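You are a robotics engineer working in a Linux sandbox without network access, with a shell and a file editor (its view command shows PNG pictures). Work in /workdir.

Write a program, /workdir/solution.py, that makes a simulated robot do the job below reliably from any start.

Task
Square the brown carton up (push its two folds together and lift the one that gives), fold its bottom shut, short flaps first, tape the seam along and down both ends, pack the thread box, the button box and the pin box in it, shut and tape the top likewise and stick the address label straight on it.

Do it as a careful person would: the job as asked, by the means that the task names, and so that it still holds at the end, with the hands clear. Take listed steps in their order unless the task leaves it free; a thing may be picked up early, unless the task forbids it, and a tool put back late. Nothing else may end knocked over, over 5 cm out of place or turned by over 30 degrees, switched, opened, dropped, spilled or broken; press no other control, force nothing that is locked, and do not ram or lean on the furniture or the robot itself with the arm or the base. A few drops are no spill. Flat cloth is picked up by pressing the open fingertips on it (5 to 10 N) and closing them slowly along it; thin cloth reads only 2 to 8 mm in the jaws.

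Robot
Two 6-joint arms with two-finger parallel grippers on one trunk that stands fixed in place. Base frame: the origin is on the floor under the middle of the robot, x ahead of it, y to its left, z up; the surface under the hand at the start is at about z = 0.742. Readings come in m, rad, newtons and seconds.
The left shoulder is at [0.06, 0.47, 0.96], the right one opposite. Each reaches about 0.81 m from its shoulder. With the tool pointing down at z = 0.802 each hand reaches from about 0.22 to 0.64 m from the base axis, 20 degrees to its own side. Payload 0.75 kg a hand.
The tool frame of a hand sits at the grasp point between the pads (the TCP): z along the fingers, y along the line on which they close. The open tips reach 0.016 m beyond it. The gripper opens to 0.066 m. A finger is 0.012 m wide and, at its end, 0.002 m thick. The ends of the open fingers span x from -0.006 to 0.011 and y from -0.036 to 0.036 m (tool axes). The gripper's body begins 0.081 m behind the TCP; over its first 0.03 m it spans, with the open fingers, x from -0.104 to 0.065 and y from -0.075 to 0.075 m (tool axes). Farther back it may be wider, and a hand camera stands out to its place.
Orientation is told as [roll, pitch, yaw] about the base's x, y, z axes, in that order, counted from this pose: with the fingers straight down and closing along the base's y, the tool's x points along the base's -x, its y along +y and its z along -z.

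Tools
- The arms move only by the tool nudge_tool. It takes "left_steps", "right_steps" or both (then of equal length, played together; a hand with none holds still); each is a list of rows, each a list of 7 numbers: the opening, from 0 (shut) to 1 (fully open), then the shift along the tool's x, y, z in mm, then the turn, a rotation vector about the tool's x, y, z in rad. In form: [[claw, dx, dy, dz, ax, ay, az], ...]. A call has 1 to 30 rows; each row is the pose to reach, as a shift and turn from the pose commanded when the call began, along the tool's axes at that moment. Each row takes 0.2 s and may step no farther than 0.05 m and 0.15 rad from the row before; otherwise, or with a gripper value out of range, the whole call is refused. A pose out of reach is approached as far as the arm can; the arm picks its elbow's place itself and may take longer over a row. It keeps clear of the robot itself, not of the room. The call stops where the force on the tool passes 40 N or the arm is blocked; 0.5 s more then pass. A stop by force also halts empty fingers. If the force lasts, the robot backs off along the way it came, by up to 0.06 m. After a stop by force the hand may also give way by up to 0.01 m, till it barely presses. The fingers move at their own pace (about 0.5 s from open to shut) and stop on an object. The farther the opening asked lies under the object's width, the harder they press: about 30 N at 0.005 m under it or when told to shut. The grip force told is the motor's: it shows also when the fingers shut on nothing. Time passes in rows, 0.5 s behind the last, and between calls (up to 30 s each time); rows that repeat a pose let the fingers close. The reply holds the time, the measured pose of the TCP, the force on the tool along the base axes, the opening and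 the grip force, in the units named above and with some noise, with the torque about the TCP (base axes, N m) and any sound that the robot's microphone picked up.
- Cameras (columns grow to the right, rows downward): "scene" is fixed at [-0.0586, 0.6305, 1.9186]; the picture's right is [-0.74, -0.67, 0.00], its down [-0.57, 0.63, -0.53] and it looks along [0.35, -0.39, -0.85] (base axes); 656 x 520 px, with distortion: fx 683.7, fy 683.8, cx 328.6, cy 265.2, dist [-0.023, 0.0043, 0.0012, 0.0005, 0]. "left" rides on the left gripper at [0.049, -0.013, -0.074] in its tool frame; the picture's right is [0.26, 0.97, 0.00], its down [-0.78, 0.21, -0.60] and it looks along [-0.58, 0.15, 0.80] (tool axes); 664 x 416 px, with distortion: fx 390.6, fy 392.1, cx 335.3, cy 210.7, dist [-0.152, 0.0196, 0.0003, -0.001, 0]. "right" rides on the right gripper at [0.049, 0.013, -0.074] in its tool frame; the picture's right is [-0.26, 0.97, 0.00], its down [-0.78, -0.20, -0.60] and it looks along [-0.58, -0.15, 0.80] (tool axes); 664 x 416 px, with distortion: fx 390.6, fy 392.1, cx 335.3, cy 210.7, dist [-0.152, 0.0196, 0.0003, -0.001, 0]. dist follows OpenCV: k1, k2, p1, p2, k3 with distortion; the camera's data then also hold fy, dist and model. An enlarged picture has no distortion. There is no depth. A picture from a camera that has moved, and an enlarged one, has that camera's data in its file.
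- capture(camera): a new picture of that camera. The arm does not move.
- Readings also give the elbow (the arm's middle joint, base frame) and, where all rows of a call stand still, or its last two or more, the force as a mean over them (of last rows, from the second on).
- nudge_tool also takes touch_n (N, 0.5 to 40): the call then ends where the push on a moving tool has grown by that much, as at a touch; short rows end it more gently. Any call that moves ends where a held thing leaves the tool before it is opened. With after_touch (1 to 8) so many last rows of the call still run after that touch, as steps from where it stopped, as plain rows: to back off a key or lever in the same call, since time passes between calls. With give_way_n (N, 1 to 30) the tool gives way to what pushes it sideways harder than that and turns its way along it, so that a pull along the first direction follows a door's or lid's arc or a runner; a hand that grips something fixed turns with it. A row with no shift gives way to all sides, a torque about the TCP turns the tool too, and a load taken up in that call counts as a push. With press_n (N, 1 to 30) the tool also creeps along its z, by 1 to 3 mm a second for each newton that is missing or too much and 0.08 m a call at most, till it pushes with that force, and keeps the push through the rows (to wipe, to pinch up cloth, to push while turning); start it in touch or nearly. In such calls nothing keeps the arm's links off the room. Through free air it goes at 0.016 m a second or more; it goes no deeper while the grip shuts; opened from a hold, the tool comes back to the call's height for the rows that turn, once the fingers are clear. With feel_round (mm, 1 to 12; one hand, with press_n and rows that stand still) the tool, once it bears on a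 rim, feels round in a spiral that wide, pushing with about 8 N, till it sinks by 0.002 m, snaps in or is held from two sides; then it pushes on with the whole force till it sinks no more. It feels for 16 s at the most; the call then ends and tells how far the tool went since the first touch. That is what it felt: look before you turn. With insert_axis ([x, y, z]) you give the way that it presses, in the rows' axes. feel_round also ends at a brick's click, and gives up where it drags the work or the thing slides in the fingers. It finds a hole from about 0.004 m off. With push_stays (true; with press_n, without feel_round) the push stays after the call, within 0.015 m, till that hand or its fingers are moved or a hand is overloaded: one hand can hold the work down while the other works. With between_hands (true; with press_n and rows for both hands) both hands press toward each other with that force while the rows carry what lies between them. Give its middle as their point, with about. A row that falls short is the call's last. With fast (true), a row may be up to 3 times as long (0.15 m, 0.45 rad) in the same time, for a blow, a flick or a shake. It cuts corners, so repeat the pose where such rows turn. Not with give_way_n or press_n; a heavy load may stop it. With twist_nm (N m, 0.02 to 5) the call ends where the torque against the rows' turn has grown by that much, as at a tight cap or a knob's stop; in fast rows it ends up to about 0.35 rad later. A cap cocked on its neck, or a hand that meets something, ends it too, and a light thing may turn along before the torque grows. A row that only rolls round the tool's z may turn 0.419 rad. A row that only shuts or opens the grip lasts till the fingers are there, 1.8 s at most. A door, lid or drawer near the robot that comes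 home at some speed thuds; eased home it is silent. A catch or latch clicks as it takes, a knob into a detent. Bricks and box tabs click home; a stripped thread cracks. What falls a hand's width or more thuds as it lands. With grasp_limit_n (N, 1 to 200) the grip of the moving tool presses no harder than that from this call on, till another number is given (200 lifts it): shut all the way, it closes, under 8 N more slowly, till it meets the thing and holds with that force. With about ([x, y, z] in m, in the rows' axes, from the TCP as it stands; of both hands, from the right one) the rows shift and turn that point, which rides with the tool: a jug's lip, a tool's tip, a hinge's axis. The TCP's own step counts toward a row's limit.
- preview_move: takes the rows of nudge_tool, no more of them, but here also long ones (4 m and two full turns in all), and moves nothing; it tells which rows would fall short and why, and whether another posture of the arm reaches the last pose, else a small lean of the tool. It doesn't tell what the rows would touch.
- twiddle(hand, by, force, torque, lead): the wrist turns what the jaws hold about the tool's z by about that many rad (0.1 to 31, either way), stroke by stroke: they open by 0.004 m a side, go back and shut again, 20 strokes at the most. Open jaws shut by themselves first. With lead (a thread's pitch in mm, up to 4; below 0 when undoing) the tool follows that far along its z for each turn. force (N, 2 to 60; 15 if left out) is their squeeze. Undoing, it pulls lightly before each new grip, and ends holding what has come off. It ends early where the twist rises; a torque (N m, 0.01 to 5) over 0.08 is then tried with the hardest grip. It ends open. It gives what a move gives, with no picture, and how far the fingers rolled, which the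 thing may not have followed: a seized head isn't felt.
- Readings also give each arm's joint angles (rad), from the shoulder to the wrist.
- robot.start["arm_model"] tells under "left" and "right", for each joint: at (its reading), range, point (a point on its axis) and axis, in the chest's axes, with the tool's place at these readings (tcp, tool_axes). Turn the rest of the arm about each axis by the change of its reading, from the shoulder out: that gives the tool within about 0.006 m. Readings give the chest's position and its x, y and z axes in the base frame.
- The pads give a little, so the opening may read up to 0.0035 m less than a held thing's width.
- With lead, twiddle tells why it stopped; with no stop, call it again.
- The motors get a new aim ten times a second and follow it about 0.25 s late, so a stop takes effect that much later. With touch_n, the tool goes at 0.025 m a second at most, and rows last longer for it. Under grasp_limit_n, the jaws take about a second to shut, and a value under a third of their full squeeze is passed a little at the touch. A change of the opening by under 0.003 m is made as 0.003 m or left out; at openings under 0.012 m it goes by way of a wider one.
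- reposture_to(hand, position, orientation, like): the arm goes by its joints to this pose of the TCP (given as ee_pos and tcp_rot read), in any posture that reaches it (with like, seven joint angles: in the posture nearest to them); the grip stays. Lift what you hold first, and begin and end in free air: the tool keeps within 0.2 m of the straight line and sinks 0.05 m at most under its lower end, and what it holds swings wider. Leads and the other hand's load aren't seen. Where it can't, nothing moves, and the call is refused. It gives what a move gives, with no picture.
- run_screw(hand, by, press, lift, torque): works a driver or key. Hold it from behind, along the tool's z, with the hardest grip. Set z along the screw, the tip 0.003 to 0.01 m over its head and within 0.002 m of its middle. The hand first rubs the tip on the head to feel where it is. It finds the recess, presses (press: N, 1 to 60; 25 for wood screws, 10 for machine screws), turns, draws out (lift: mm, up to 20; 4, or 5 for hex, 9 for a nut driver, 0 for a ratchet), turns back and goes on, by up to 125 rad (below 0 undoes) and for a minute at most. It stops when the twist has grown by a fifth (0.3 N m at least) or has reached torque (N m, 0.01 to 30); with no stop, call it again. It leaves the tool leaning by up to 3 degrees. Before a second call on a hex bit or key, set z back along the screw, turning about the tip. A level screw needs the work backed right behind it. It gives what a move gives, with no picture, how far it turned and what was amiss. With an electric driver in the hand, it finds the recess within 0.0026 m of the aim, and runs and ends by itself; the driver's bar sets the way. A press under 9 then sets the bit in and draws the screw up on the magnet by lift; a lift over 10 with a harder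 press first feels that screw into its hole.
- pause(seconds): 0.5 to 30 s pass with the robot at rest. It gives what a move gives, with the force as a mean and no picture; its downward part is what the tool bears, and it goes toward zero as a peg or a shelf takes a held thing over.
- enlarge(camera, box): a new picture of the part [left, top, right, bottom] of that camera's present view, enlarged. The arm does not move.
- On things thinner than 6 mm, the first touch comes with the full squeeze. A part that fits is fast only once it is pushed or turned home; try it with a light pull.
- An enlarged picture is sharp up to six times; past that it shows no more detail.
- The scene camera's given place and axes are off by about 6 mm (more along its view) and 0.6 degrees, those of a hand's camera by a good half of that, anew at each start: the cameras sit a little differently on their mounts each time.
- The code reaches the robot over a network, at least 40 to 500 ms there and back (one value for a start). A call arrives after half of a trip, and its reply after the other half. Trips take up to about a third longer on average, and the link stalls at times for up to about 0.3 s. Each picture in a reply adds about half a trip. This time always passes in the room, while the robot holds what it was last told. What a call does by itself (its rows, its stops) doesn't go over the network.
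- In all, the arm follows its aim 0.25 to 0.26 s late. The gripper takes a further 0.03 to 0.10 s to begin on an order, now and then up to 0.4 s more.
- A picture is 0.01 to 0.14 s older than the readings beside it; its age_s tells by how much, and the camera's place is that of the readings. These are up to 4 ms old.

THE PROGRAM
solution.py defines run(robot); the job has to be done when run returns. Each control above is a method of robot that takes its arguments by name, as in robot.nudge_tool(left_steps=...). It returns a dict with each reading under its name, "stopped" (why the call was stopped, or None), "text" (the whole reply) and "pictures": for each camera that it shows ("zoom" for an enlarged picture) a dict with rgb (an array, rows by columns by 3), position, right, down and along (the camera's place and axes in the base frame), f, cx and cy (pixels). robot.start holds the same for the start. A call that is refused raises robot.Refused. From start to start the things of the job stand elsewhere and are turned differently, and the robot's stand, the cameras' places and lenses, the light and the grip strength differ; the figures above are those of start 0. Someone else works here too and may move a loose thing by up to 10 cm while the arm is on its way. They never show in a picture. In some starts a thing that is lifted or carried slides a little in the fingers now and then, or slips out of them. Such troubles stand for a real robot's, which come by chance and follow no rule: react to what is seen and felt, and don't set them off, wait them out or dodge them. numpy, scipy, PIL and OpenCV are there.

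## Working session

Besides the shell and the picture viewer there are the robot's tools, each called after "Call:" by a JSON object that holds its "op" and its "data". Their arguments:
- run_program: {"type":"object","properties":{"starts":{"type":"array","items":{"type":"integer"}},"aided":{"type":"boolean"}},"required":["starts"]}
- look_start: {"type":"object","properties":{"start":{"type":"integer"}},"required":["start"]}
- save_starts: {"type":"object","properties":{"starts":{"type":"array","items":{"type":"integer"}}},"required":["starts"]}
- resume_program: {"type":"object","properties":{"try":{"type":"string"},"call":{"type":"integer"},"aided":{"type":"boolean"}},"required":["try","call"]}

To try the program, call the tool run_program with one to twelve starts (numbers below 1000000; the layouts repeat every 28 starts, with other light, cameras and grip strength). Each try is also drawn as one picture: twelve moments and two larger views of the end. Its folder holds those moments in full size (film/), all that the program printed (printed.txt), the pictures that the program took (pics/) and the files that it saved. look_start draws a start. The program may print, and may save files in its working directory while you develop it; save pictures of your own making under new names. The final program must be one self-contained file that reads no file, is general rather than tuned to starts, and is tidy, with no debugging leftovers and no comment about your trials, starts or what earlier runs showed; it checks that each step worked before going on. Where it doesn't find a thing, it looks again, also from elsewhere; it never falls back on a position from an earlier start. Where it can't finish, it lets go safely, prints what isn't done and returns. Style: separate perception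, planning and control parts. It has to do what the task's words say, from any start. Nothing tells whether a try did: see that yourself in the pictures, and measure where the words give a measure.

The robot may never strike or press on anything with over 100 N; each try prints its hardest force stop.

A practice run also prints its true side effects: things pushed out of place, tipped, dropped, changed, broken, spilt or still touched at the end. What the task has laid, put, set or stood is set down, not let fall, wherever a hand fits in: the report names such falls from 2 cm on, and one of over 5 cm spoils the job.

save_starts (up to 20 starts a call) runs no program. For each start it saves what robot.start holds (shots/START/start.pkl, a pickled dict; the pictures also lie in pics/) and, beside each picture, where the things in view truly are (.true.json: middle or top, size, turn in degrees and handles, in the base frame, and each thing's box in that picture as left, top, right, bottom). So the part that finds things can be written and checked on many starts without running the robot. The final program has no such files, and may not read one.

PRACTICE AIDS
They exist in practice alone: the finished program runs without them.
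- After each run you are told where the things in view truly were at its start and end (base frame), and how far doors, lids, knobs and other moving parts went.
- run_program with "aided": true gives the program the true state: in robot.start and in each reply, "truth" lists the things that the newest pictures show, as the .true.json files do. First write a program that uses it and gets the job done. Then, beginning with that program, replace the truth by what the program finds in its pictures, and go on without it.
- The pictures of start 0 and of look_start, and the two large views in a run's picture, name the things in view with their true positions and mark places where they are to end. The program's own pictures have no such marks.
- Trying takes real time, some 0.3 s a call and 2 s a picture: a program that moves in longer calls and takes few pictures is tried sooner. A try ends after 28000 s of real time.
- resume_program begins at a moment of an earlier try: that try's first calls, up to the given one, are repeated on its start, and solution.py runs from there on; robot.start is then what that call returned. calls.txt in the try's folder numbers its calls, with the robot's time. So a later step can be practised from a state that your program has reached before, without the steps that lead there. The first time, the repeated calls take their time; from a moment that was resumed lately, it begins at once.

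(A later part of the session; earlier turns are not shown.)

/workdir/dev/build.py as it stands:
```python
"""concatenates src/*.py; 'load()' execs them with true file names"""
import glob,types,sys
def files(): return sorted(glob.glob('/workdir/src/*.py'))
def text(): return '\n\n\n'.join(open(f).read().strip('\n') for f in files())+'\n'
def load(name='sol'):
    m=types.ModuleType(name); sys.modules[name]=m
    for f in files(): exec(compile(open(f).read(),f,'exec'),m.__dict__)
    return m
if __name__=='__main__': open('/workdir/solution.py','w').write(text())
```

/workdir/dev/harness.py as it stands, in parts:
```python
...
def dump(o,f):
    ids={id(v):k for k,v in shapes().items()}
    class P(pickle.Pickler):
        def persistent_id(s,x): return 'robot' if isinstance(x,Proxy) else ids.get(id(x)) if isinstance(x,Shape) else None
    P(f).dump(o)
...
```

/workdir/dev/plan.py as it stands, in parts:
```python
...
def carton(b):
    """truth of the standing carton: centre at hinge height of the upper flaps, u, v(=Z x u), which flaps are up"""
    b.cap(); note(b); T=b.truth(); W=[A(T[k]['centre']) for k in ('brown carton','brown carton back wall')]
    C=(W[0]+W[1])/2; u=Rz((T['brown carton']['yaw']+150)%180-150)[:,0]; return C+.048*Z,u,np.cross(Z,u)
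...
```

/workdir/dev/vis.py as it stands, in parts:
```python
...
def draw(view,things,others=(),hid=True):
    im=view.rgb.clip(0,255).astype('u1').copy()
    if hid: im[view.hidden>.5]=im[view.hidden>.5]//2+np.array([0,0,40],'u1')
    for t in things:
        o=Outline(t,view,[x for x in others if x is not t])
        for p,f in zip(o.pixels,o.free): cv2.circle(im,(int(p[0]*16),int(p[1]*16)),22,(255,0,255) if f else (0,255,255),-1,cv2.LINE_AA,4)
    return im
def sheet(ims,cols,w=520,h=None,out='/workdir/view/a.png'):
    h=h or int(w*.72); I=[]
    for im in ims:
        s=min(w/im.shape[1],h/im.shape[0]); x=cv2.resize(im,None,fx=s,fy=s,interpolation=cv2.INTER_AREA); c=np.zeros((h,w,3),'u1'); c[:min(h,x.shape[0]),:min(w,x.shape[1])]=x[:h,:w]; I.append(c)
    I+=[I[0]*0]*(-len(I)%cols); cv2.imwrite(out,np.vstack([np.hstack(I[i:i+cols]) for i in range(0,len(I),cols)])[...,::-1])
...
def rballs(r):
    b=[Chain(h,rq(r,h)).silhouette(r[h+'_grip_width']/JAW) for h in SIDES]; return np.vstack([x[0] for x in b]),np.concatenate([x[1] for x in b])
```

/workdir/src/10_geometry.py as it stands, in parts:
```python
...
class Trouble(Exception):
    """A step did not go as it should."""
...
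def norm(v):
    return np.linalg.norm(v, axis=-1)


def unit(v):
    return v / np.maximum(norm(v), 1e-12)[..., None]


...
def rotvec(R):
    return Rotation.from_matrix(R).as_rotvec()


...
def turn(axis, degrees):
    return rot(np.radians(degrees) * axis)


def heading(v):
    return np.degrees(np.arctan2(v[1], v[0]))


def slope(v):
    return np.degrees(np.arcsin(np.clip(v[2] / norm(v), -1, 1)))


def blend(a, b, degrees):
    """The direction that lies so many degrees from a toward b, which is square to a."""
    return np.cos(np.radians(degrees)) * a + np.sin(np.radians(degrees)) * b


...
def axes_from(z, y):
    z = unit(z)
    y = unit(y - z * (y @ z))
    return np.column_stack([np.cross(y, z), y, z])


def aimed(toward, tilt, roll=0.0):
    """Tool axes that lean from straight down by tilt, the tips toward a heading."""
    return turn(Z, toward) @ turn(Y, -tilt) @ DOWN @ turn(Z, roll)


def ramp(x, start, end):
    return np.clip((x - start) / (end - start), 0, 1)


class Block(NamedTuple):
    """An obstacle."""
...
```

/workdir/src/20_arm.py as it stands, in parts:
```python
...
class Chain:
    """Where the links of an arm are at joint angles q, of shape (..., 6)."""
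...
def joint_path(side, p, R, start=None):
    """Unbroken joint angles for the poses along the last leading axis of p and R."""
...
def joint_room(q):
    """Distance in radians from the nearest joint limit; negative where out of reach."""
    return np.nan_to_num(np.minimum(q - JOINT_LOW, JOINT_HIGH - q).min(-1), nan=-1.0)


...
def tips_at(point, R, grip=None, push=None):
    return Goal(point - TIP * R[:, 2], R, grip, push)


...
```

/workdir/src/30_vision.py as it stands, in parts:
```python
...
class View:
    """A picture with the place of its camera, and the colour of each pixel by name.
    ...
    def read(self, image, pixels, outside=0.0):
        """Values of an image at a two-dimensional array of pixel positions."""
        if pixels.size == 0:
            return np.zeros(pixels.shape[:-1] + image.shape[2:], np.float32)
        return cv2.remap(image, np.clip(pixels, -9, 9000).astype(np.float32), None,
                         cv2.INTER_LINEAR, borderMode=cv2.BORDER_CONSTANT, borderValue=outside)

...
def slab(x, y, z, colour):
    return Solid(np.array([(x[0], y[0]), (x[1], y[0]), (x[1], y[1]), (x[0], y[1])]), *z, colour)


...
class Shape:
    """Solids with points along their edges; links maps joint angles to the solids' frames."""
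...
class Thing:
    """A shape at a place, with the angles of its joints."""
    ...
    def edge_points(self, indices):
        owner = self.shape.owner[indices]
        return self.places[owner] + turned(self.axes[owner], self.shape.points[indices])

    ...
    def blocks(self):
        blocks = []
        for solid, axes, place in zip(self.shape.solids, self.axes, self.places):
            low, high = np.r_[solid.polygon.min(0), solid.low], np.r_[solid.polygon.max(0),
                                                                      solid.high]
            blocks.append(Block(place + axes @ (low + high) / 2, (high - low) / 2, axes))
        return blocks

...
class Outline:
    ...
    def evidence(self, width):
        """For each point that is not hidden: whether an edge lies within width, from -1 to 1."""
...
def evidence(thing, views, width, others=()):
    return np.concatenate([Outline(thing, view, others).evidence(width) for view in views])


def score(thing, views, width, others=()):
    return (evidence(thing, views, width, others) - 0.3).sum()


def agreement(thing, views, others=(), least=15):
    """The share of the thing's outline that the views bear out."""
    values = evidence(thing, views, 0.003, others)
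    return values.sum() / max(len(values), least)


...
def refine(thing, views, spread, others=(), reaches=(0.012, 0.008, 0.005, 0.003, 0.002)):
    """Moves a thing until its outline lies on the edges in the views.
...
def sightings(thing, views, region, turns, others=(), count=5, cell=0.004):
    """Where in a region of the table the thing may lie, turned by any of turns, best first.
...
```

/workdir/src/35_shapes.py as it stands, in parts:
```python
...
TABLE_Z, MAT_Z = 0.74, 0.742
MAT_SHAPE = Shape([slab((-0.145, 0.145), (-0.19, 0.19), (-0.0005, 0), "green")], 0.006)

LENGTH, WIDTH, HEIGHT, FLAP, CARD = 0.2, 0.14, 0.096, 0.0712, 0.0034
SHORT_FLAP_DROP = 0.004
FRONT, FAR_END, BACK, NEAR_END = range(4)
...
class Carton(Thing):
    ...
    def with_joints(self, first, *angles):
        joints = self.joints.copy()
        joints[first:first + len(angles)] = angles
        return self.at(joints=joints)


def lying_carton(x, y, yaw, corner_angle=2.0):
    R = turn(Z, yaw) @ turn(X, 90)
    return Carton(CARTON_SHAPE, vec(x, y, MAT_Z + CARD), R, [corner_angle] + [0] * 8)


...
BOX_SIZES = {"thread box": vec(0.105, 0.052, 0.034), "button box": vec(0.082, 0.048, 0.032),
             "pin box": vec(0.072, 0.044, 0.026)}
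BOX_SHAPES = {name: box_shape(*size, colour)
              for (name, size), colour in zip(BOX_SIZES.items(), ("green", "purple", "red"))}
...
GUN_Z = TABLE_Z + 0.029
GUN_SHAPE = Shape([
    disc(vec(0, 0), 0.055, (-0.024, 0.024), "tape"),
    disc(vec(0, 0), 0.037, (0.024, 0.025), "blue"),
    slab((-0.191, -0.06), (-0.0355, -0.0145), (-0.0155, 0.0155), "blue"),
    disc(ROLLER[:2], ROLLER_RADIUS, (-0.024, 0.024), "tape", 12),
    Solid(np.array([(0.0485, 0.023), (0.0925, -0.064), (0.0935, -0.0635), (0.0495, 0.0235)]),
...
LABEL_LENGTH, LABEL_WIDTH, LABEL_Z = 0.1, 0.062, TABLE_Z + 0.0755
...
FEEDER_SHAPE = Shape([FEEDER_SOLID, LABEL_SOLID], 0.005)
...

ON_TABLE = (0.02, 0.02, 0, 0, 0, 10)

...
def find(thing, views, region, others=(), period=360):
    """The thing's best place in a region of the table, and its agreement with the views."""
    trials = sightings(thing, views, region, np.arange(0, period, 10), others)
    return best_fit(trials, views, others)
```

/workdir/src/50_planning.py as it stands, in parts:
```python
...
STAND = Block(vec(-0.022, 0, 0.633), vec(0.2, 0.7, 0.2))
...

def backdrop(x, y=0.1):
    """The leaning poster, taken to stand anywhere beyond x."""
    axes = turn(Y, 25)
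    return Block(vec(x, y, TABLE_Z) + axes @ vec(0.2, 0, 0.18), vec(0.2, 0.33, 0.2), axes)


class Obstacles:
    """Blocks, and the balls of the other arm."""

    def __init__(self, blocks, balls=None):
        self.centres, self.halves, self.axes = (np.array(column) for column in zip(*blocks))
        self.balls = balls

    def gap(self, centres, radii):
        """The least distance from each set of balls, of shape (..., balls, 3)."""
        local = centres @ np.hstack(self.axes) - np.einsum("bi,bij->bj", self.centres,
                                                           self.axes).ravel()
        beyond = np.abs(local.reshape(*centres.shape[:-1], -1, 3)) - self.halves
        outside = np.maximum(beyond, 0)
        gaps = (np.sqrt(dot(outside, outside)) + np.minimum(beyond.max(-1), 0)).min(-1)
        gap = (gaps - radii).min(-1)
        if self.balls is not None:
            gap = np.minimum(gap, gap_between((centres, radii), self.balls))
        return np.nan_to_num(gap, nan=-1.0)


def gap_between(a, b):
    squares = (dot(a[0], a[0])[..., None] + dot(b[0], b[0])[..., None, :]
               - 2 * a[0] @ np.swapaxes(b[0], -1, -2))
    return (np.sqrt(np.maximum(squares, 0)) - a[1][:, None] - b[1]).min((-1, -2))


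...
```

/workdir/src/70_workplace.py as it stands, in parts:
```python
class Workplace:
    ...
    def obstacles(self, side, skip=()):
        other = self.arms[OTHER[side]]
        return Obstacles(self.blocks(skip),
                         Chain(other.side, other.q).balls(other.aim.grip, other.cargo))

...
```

View /workdir/view/a.png

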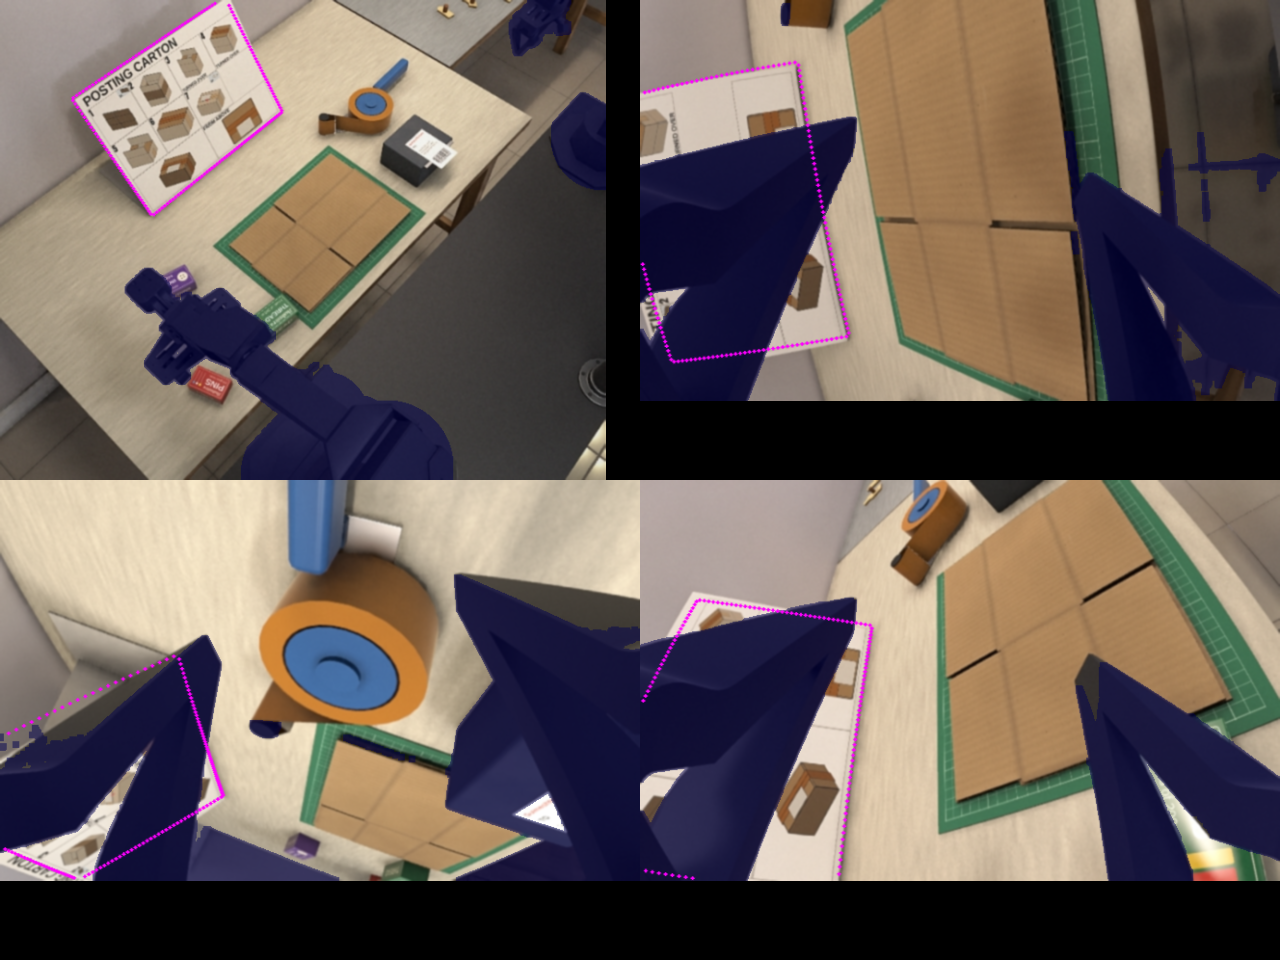

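```bash
cd /workdir; cat > /tmp/p.py <<'E'
import sys; sys.path.insert(0,'dev')
from vis import *
S=Shape([slab((0,.305),(-.215,.215),(-.003,0),'white')],.01)
ims=[]; M={}
for n in range(28):
    r=pickle.load(open(f'shots/{n}/start.pkl','rb')); v=View(r['pictures']['scene'],rballs(r)); t0=time.time()
    mat=sightings(Thing(MAT_SHAPE,MIDDLE,LEVEL),[v],WHOLE_TABLE,(-8,0,8))[0]; mat=refine(mat,[v],(.02,.02,0,0,0,5))
    T=[Thing(S,mat.p+vec(x,y,0),turn(Z,a)@turn(Y,-58)) for x in np.arange(.16,.42,.02) for y in np.arange(-.14,.141,.035) for a in (-12,-6,0,6,12)]
    T=sorted(T,key=lambda t:-score(t,[v],.012))[:4]
    t=max((refine(t,[v],(.02,.02,0,0,2,5),reaches=(.03,.02,.012,.008,.005)) for t in T),key=lambda t:score(t,[v],.004))
    print(n,mat.p[:2].round(2),(t.p-mat.p)[:2].round(3),round(slope(t.R[:,0])),round(heading(t.R[:,1])-90),round(float(agreement(t,[v])),2),round(time.time()-t0,1)); ims.append(draw(v,[t])); M[n]=(mat.p,t.p,t.R)
pickle.dump(M,open('dev/mats.pkl','wb'))
sheet(ims,7,280,220)
E
python3 /tmp/p.py
```

```text
0 [0.43 0.03] [0.308 0.015] 60 0 0.72 0.4
1 [0.4  0.08] [0.313 0.107] 62 3 0.69 0.4
2 [ 0.43 -0.01] [0.275 0.067] 60 -4 0.67 0.4
3 [0.41 0.05] [0.268 0.01 ] 59 -2 0.53 0.4
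4 [ 0.48 -0.01] [0.268 0.057] 61 10 0.52 0.4
5 [0.41 0.05] [0.203 0.079] 60 -4 0.42 0.4
6 [0.41 0.1 ] [0.303 0.025] 60 -1 0.64 0.4
7 [0.52 0.06] [0.249 0.161] 60 -12 0.36 0.4
8 [0.52 0.05] [0.264 0.098] 58 -13 0.53 0.4
9 [0.41 0.05] [0.303 0.03 ] 58 0 0.6 0.4
10 [0.37 0.11] [0.296 0.027] 61 4 0.45 0.4
11 [0.4  0.06] [ 0.302 -0.065] 56 6 0.52 0.4
12 [0.37 0.01] [0.28  0.037] 61 12 0.57 0.4
13 [0.42 0.11] [ 0.285 -0.016] 60 4 0.68 0.4
14 [0.42 0.15] [0.284 0.068] 60 0 0.47 0.6
15 [ 0.45 -0.01] [0.292 0.07 ] 59 -8 0.49 0.4
16 [0.41 0.1 ] [0.174 0.129] 55 4 0.45 0.4
17 [0.42 0.16] [0.264 0.116] 60 -2 0.5 0.4
18 [0.41 0.05] [ 0.305 -0.026] 56 3 0.38 0.4
19 [0.43 0.07] [ 0.262 -0.087] 60 -2 0.6 0.4
20 [0.41 0.06] [0.258 0.126] 58 -3 0.56 0.4
21 [0.52 0.04] [0.222 0.055] 60 -10 0.32 0.4
22 [0.42 0.05] [ 0.292 -0.012] 61 -1 0.55 0.4
23 [0.39 0.03] [0.274 0.017] 61 6 0.44 0.4
24 [0.52 0.06] [ 0.295 -0.061] 60 -2 0.52 0.4
25 [ 0.47 -0.  ] [ 0.306 -0.018] 61 4 0.28 0.4
26 [ 0.41 -0.  ] [0.299 0.07 ] 60 4 0.6 0.4
27 [0.42 0.05] [0.264 0.121] 59 11 0.7 0.4
```

View /workdir/view/a.png

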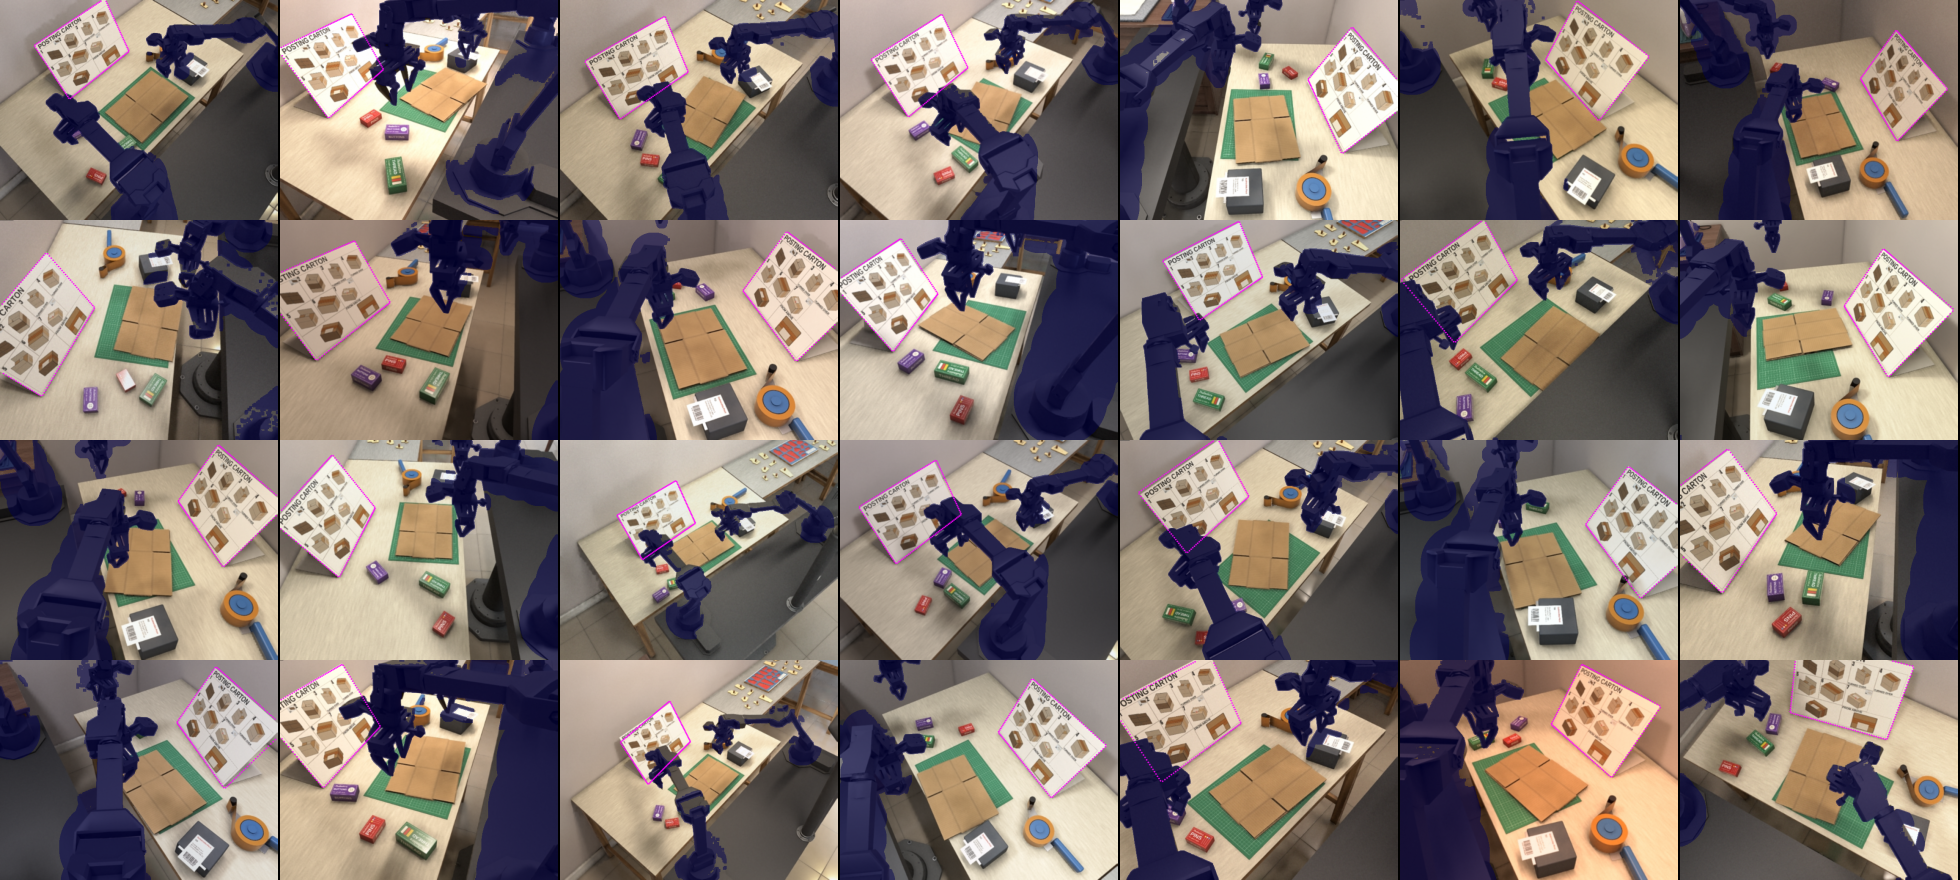

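```bash
cd /workdir
python3 - <<'E'
import re
p='src/35_shapes.py'; s=open(p).read()
s=s.replace('''
LENGTH, WIDTH, HEIGHT''','''POSTER_SHAPE = Shape([slab((0, 0.305), (-0.215, 0.215), (-0.003, 0), "white")], 0.01)

LENGTH, WIDTH, HEIGHT''',1)
s=s.replace('''ON_TABLE = (''','''

class Kind(NamedTuple):
    """A thing that lies loose on the table, and how well its outline must agree with pictures."""
    model: Thing
    radius: float
    period: int
    least: float


CARTON, GUN, FEEDER, LABEL = "carton", "tape gun", "label feeder", "label"
KINDS = {CARTON: Kind(lying_carton(0, 0, 0), 0.22, 360, 0.55),
         GUN: Kind(Thing(GUN_SHAPE, GUN_Z * Z, LEVEL), 0.17, 360, 0.42),
         FEEDER: Kind(Thing(FEEDER_SHAPE, LABEL_Z * Z, LEVEL), 0.11, 360, 0.42),
         **{name: Kind(Thing(BOX_SHAPES[name], (TABLE_Z + size[2] / 2) * Z, LEVEL), 0.07, 180, 0.55)
            for name, size in BOX_SIZES.items()}}
ON_TABLE = (''',1).replace('0.005)\n\n\n\nclass Kind','0.005)\n\n\nclass Kind')
s+='''

def find_poster(mat, view):
    """The poster that leans behind the mat, or None."""
    trials = [Thing(POSTER_SHAPE, mat.p + vec(x, y, 0), turn(Z, yaw) @ turn(Y, -60))
              for x in np.arange(0.16, 0.42, 0.02) for y in np.arange(-0.175, 0.18, 0.035)
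              for yaw in range(-12, 13, 6)]
    trials.sort(key=lambda trial: -score(trial, [view], 0.012))
    fits = [refine(trial, [view], (0.02, 0.02, 0, 0, 0, 5), reaches=(0.03, 0.02, 0.012, 0.006))
            for trial in trials[:4]]
    best = max(fits, key=lambda fit: score(fit, [view], 0.005))
    return best if evidence(best, [view], 0.006).sum() > 25 else None
'''
open(p,'w').write(s)
p='src/50_planning.py'; s=open(p).read()
a=s.index('def backdrop'); b=s.index('class Obstacles')
s=s[:a]+'''def backdrop(x):
    """Where the leaning poster may be as long as it is only known to stand beyond x."""
    axes = turn(Y, 28)
    return Block(vec(x, 0.1, TABLE_Z) + axes @ vec(0.2, 0, 0.15), vec(0.2, 0.33, 0.17), axes)


def poster_block(poster):
    return Block(poster.point(vec(0.145, 0, -0.045)), vec(0.175, 0.235, 0.055), poster.R)


'''+s[b:]
open(p,'w').write(s)
E
cat > src/55_paths.py <<'E'
# ======================================================================================
# Planning: the paths of the hands for each step, and the places to work at
# ======================================================================================

def strain(paths, obstacles, cargo=None):
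    """0 for paths that are easy and clear when played together, 1 or more if they are not safe."""
    margins, balls = [], []
    for side, path in paths.items():
        q = joint_path(side, np.array([goal.p for goal in path]),
                       np.array([goal.R for goal in path]))
        if np.isnan(q).any():
            return 20.0
        balls.append(Chain(side, q).balls(max(goal.grip for goal in path), cargo))
        margins += [joint_room(q).min() / 0.15, (q[:, 2].min() - 0.4) / 0.25,
                    (np.abs(q[:, 4]).min() - 0.08) / 0.22, obstacles.gap(*balls[-1]).min() / 0.02]
    if len(balls) == 2:
        margins.append((gap_between(*balls).min() + 0.004) / 0.015)
    return min(20.0, (np.maximum(1 - np.array(margins), 0) ** 2).sum())


def both(pairs):
    """Turns a list of goals for both hands into a path for each hand."""
    return {side: [pair[side] for pair in pairs] for side in SIDES}


def easiest(side, paths, obstacles, cargo=None):
    """The least strained of the paths, which come in order of preference, and its strain."""
    best, least = None, np.inf
    for rank, path in enumerate(paths):
        if 0.02 * rank >= least:
            break
        cost = strain({side: path}, obstacles, cargo) + 0.02 * rank
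        if cost < least:
            best, least = path, cost
    return best, least


def footprint(thing, height=0.01):
    """Small balls along the outline of a thing's solids on the table."""
    points = thing.edge_points(slice(None, None, 3))
    points = points[points[:, 2] < TABLE_Z + 0.08]
    return np.c_[points[:, :2], np.full(len(points), TABLE_Z + height)], np.zeros(len(points))


def glide(a, b, share):
    """The thing a on its way to the place of b, turning about its middle."""
    middle = a.R.T @ (a.edge_points(slice(None)).mean(0) - a.p)
    R = rot(share * rotvec(b.R @ a.R.T)) @ a.R
    return a.at(a.point(middle) + share * (b.point(middle) - a.point(middle)) - R @ middle, R)


# ---- sliding and squaring the flat carton ----

OPENING = ((16, 0, 12, 24), (25, 0, 10, 26), (40, 0, 8, 32), (55, 0, 6, 38), (70, 0, 5, 40))
OVERFOLDING = ((85, 12, 4, 40), (100, 25, 4, 40), (115, 40, 4, 40), (128, 53, 4, 40),
               (138, 63, 4, 40))
LAYING_BACK = ((125, 50, 3, 40), (112, 30, 2, 42), (102, 15, 1, 46), (96, 4, 0, 48), (90, 0, 0, 46))


def at_folds(carton, corner, lift, squeeze, tilt, out=0.0):
    """Both hands' shut tips at the folds, as the carton opens and rolls up by the angle lift."""
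    u = carton.u
    pivot = carton.p + LENGTH / 2 * u
    arms = {LEFT: LENGTH * blend(-u, Z, lift) - (0.003 + out) * u - CARD * Z,
            RIGHT: WIDTH * blend(u, Z, corner - lift) + (0.003 + out) * u - 0.002 * Z}
    push = squeeze * unit(arms[RIGHT] - arms[LEFT])
    return {side: tips_at(pivot + arms[side], aimed(heading(sign * u), tilt, -90 * sign), 0.0,
                          sign * push) for side, sign in zip(SIDES, (1, -1))}


def roof_pinches(carton, side):
    """Ways in which a level hand can take the upper wall of the lying carton by its flap."""
    roof = carton.p + WIDTH * blend(carton.u, carton.v, carton.corner_angle) + CARD / 2 * Z
    sign = 1 if side == LEFT else -1
    for swing, roll in itertools.product((0, 15, 30), (1, -1)):
        inward = blend(-carton.R[:, 2], sign * carton.u, swing)
        goal = tips_at(roof - 0.04 * sign * carton.u + 0.033 * carton.R[:, 2],
                       axes_from(inward, roll * Z), 0.5, ZERO)
        yield [goal.by(-0.11 * inward), goal]


def flat_place_cost(carton, fixed, mat):
    stages = [(2, 0, 0, 24, 0.012), OPENING[1], OPENING[4], OVERFOLDING[-1], LAYING_BACK[-2]]
    cost = strain(both([at_folds(carton, *stage) for stage in stages]), fixed)
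    cost += ramp(fixed.gap(*footprint(carton)), 0.025, 0) ** 2
    if cost < 3:
        cost += easiest(LEFT, roof_pinches(carton.with_joints(0, 83), LEFT), fixed)[1]
    folds = np.abs(carton.p + np.outer((-0.11, 0.25), carton.u) - mat.p)
    return cost + 8 * np.maximum(folds[:, 0] - 0.1, 0).sum() + np.maximum(folds[:, 1] - 0.19, 0).sum()


def plan_flat_place(carton, fixed, mat):
    """A place for the flat carton, not far from where it lies, at which it can be squared up."""
    trials = [lying_carton(x, y, yaw) for x in np.arange(0.36, 0.57, 0.02)
              for y in np.arange(0.04, 0.27, 0.02) for yaw in range(-110, -59, 10)]

    def effort(trial):
        return (0.5 * norm(trial.p - carton.p) + 0.1 * norm(rotvec(trial.R @ carton.R.T))
                + 0.3 * np.abs(trial.u[0]))

    best, least = None, np.inf
    for trial in sorted(trials, key=effort):
        if effort(trial) >= least:
            break
        cost = effort(trial) + flat_place_cost(trial, fixed, mat)
        if cost < least and min(fixed.gap(*footprint(glide(carton, trial, share)))
                                for share in (0.25, 0.5, 0.75)) > 0.004:
            best, least = trial, cost
    if best is None:
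        raise Trouble("there is no room to square the carton up")
    return best


def plan_slide(carton, target, obstacles, press):
    """Paths on which both hands press on the flat carton and slide it all or part of the way."""
    spots = [vec(s, 0.008, w) for s in np.linspace(-0.07, 0.21, 8) for w in (0, -0.04, 0.04, -0.085, 0.085)]
    pairs = sorted(itertools.permutations(range(len(spots)), 2),
                   key=lambda pair: -min(norm(spots[pair[0]] - spots[pair[1]]), 0.25)
                   + abs(spots[pair[0]][2]) + abs(spots[pair[1]][2]))
    for part in (1, 0.6, 0.4, 0.25):
        stages = [glide(carton, target, part * share) for share in np.linspace(0, 1, 5)]
        paths = {}
        for side, (index, spot) in itertools.product(SIDES, enumerate(spots)):
            points = [stage.point(spot) for stage in stages]
            path = [tips_at(point, aimed(heading(point - SHOULDER[side]), 22), 0.0, -press * Z)
                    for point in points]
            if strain({side: path}, obstacles) < 0.3:
                paths[side, index] = path
        for left, right in pairs:
            if (LEFT, left) in paths and (RIGHT, right) in paths and norm(spots[left] - spots[right]) > 0.17:
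                pair = {LEFT: paths[LEFT, left], RIGHT: paths[RIGHT, right]}
                if strain(pair, obstacles) < 0.6:
                    return pair
    raise Trouble("the hands cannot get at the flat carton")
E
cat > dev/layouts.py <<'E'
import sys; sys.path.insert(0,'/workdir/dev')
from vis import *
M=pickle.load(open('/workdir/dev/mats.pkl','rb'))
def from_truth(T):
    o={}
    if 'brown carton' in T: t=T['brown carton']; o[CARTON]=lying_carton(*t['centre'][:2],t['yaw'])
    for k in BOX_SIZES:
        if k in T: o[k]=Thing(BOX_SHAPES[k],vec(*T[k]['centre']),turn(Z,T[k]['yaw']))
    if 'address label' in T: t=T['address label']; o[FEEDER]=Thing(FEEDER_SHAPE,vec(*t['centre'][:2],LABEL_Z),turn(Z,t['yaw']+90))
    if 'blue tape gun' in T: t=T['blue tape gun']; R=turn(Z,t['yaw']); o[GUN]=Thing(GUN_SHAPE,vec(*t['centre'])+R@vec(.037,.0075,0),R)
    return o
def layout(n):
    T={}
    for c in ('left','right','scene'): T.update({t['name']:t for t in json.load(open(f'/workdir/shots/{n}/pics/000_{c}.true.json'))['things']})
    o=from_truth(T); mat=Thing(MAT_SHAPE,M[n][0],LEVEL)
    if GUN not in o:
        r=pickle.load(open(f'/workdir/shots/{n}/start.pkl','rb')); v=View(r['pictures']['scene'],rballs(r)); g,a=find(KINDS[GUN].model,[v],(.4,.8,-.5,-.1),list(o.values()))
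        o[GUN]=g if a>.3 and abs(heading(g.R[:,0])-90)<30 else Thing(GUN_SHAPE,o[FEEDER].p*vec(1,1,0)+vec(.21,-.03,GUN_Z),turn(Z,90))
    return o,mat,Thing(POSTER_SHAPE,*M[n][1:])
def fixed_blocks(o,poster): return [STAND,poster_block(poster)]+o[GUN].blocks()+o[FEEDER].blocks()
E
cat > /tmp/t.py <<'E'
import sys; sys.path.insert(0,'dev')
from layouts import *
for n in range(28):
    o,mat,po=layout(n); F=Obstacles(fixed_blocks(o,po)); c=o[CARTON]; t0=time.time()
    t=plan_flat_place(c,F,mat); t1=time.time()
    try: s=plan_slide(c,t,F,5); e=[(s[h][0].p[:2].round(2),s[h][-1].p[:2].round(2)) for h in SIDES][1]
    except Trouble as x: e=x
    print(n,'mat',mat.p[:2].round(2),'now',c.p[:2].round(2),round(heading(c.u)),round(flat_place_cost(c,F,mat),2),'->',t.p[:2].round(2),round(heading(t.u)),round(flat_place_cost(t,F,mat),2),round(t1-t0,1),round(time.time()-t1,1),e)
E
python3 /tmp/t.py
```

```text
0 mat [0.43 0.03] now [0.41 0.12] -90 3.27 -> [0.48 0.2 ] -90 0.3 2.5 0.1 (array([ 0.41, -0.09]), array([ 0.48, -0.01]))
1 mat [0.4  0.08] now [0.38 0.12] -104 4.14 -> [0.5  0.16] -90 0.45 2.3 0.1 (array([ 0.34, -0.05]), array([ 0.5 , -0.01]))
2 mat [ 0.43 -0.01] now [0.42 0.04] -80 5.37 -> [0.52 0.1 ] -90 0.13 2.0 0.1 (array([ 0.45, -0.17]), array([ 0.52, -0.11]))
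3 mat [0.41 0.05] now [0.39 0.11] -76 5.93 -> [0.48 0.16] -90 0.23 2.5 0.1 (array([ 0.44, -0.09]), array([ 0.48, -0.05]))
4 mat [ 0.48 -0.01] now [0.47 0.04] -82 0.75 -> [0.54 0.1 ] -90 0.15 2.3 0.1 (array([ 0.49, -0.18]), array([ 0.54, -0.11]))
5 mat [0.41 0.05] now [0.47 0.1 ] -90 2.15 -> [0.46 0.18] -100 0.78 2.6 0.1 (array([ 0.47, -0.12]), array([ 0.42, -0.03]))
6 mat [0.41 0.1 ] now [0.41 0.17] -90 3.26 -> [0.48 0.18] -90 0.42 2.2 0.1 (array([ 0.41, -0.04]), array([ 0.48, -0.03]))
7 mat [0.52 0.06] now [0.46 0.11] -94 3.28 -> [0.52 0.18] -110 0.12 2.5 0.1 (array([ 0.45, -0.11]), array([ 0.44, -0.02]))
8 mat [0.52 0.05] now [0.5  0.09] -96 3.02 -> [0.56 0.1 ] -90 0.08 1.0 0.0 (array([ 0.47, -0.12]), array([ 0.56, -0.11]))
9 mat [0.41 0.05] now [0.41 0.12] -90 3.26 -> [0.48 0.2 ] -90 0.28 2.4 0.1 (array([ 0.41, -0.09]), array([ 0.48, -0.01]))
10 mat [0.37 0.11] now [0.37 0.14] -18 21.16 -> [0.46 0.2 ] -90 0.22 2.4 0.1 (array([ 0.54, -0.01]), array([ 0.37, -0.01]))
11 mat [0.4  0.06] now [0.42 0.1 ] -102 5.98 -> [0.46 0.16] -90 0.23 2.4 0.1 (array([ 0.38, -0.11]), array([ 0.46, -0.05]))
12 mat [0.37 0.01] now [0.3  0.06] -84 3.55 -> [0.46 0.08] -90 0.22 2.6 0.1 (array([ 0.32, -0.12]), array([ 0.46, -0.09]))
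13 mat [0.42 0.11] now [0.4  0.15] 2 21.28 -> [0.46 0.22] -90 0.24 2.2 0.1 (array([0.45, 0.06]), array([0.38, 0.11]))
14 mat [0.42 0.15] now [0.43 0.2 ] -111 22.46 -> [0.46 0.2 ] -90 0.21 2.2 0.1 (array([0.35, 0.  ]), array([ 0.46, -0.01]))
15 mat [ 0.45 -0.01] now [0.46 0.07] -90 2.66 -> [0.52 0.12] -90 0.15 2.1 0.1 (array([ 0.46, -0.14]), array([ 0.52, -0.09]))
16 mat [0.41 0.1 ] now [0.43 0.17] -93 5.91 -> [0.46 0.16] -80 1.49 2.1 0.1 (array([ 0.42, -0.04]), array([ 0.49, -0.05]))
17 mat [0.42 0.16] now [0.42 0.22] -97 22.46 -> [0.48 0.2 ] -90 0.24 2.1 0.1 (array([0.39, 0.  ]), array([ 0.48, -0.01]))
18 mat [0.41 0.05] now [0.42 0.08] -54 20.48 -> [0.46 0.12] -90 0.22 2.6 0.1 (array([ 0.54, -0.09]), array([ 0.46, -0.09]))
19 mat [0.43 0.07] now [0.39 0.09] -95 8.34 -> [0.48 0.14] -90 0.2 2.3 0.1 (array([ 0.37, -0.09]), array([ 0.48, -0.03]))
20 mat [0.41 0.06] now [0.43 0.07] -111 4.82 -> [0.46 0.18] -90 0.25 2.4 0.1 (array([ 0.36, -0.09]), array([0.46, 0.01]))
21 mat [0.52 0.04] now [0.46 0.11] -89 3.79 -> [0.48 0.14] -80 0.23 2.5 0.1 (array([ 0.46, -0.11]), array([ 0.51, -0.07]))
22 mat [0.42 0.05] now [0.39 0.09] -84 8.27 -> [0.46 0.16] -90 0.24 2.1 0.0 (array([ 0.41, -0.12]), array([ 0.46, -0.05]))
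23 mat [0.39 0.03] now [0.41 0.07] -90 3.28 -> [0.48 0.16] -90 0.25 1.9 0.0 (array([ 0.41, -0.14]), array([ 0.48, -0.05]))
24 mat [0.52 0.06] now [0.47 0.08] -95 7.94 -> [0.52 0.2 ] -110 0.13 1.9 0.0 (array([ 0.45, -0.09]), array([0.46, 0.04]))
25 mat [ 0.47 -0.  ] now [0.46 0.03] -95 6.09 -> [0.52 0.12] -90 0.15 1.6 0.0 (array([ 0.44, -0.19]), array([ 0.52, -0.09]))
26 mat [ 0.41 -0.  ] now [0.44 0.05] -75 2.75 -> [0.48 0.1 ] -90 0.23 2.0 0.0 (array([ 0.49, -0.15]), array([ 0.48, -0.11]))
27 mat [0.42 0.05] now [0.38 0.12] 8 21.25 -> [0.46 0.22] -90 0.31 1.9 0.1 (array([0.43, 0.04]), array([0.37, 0.1 ]))
```

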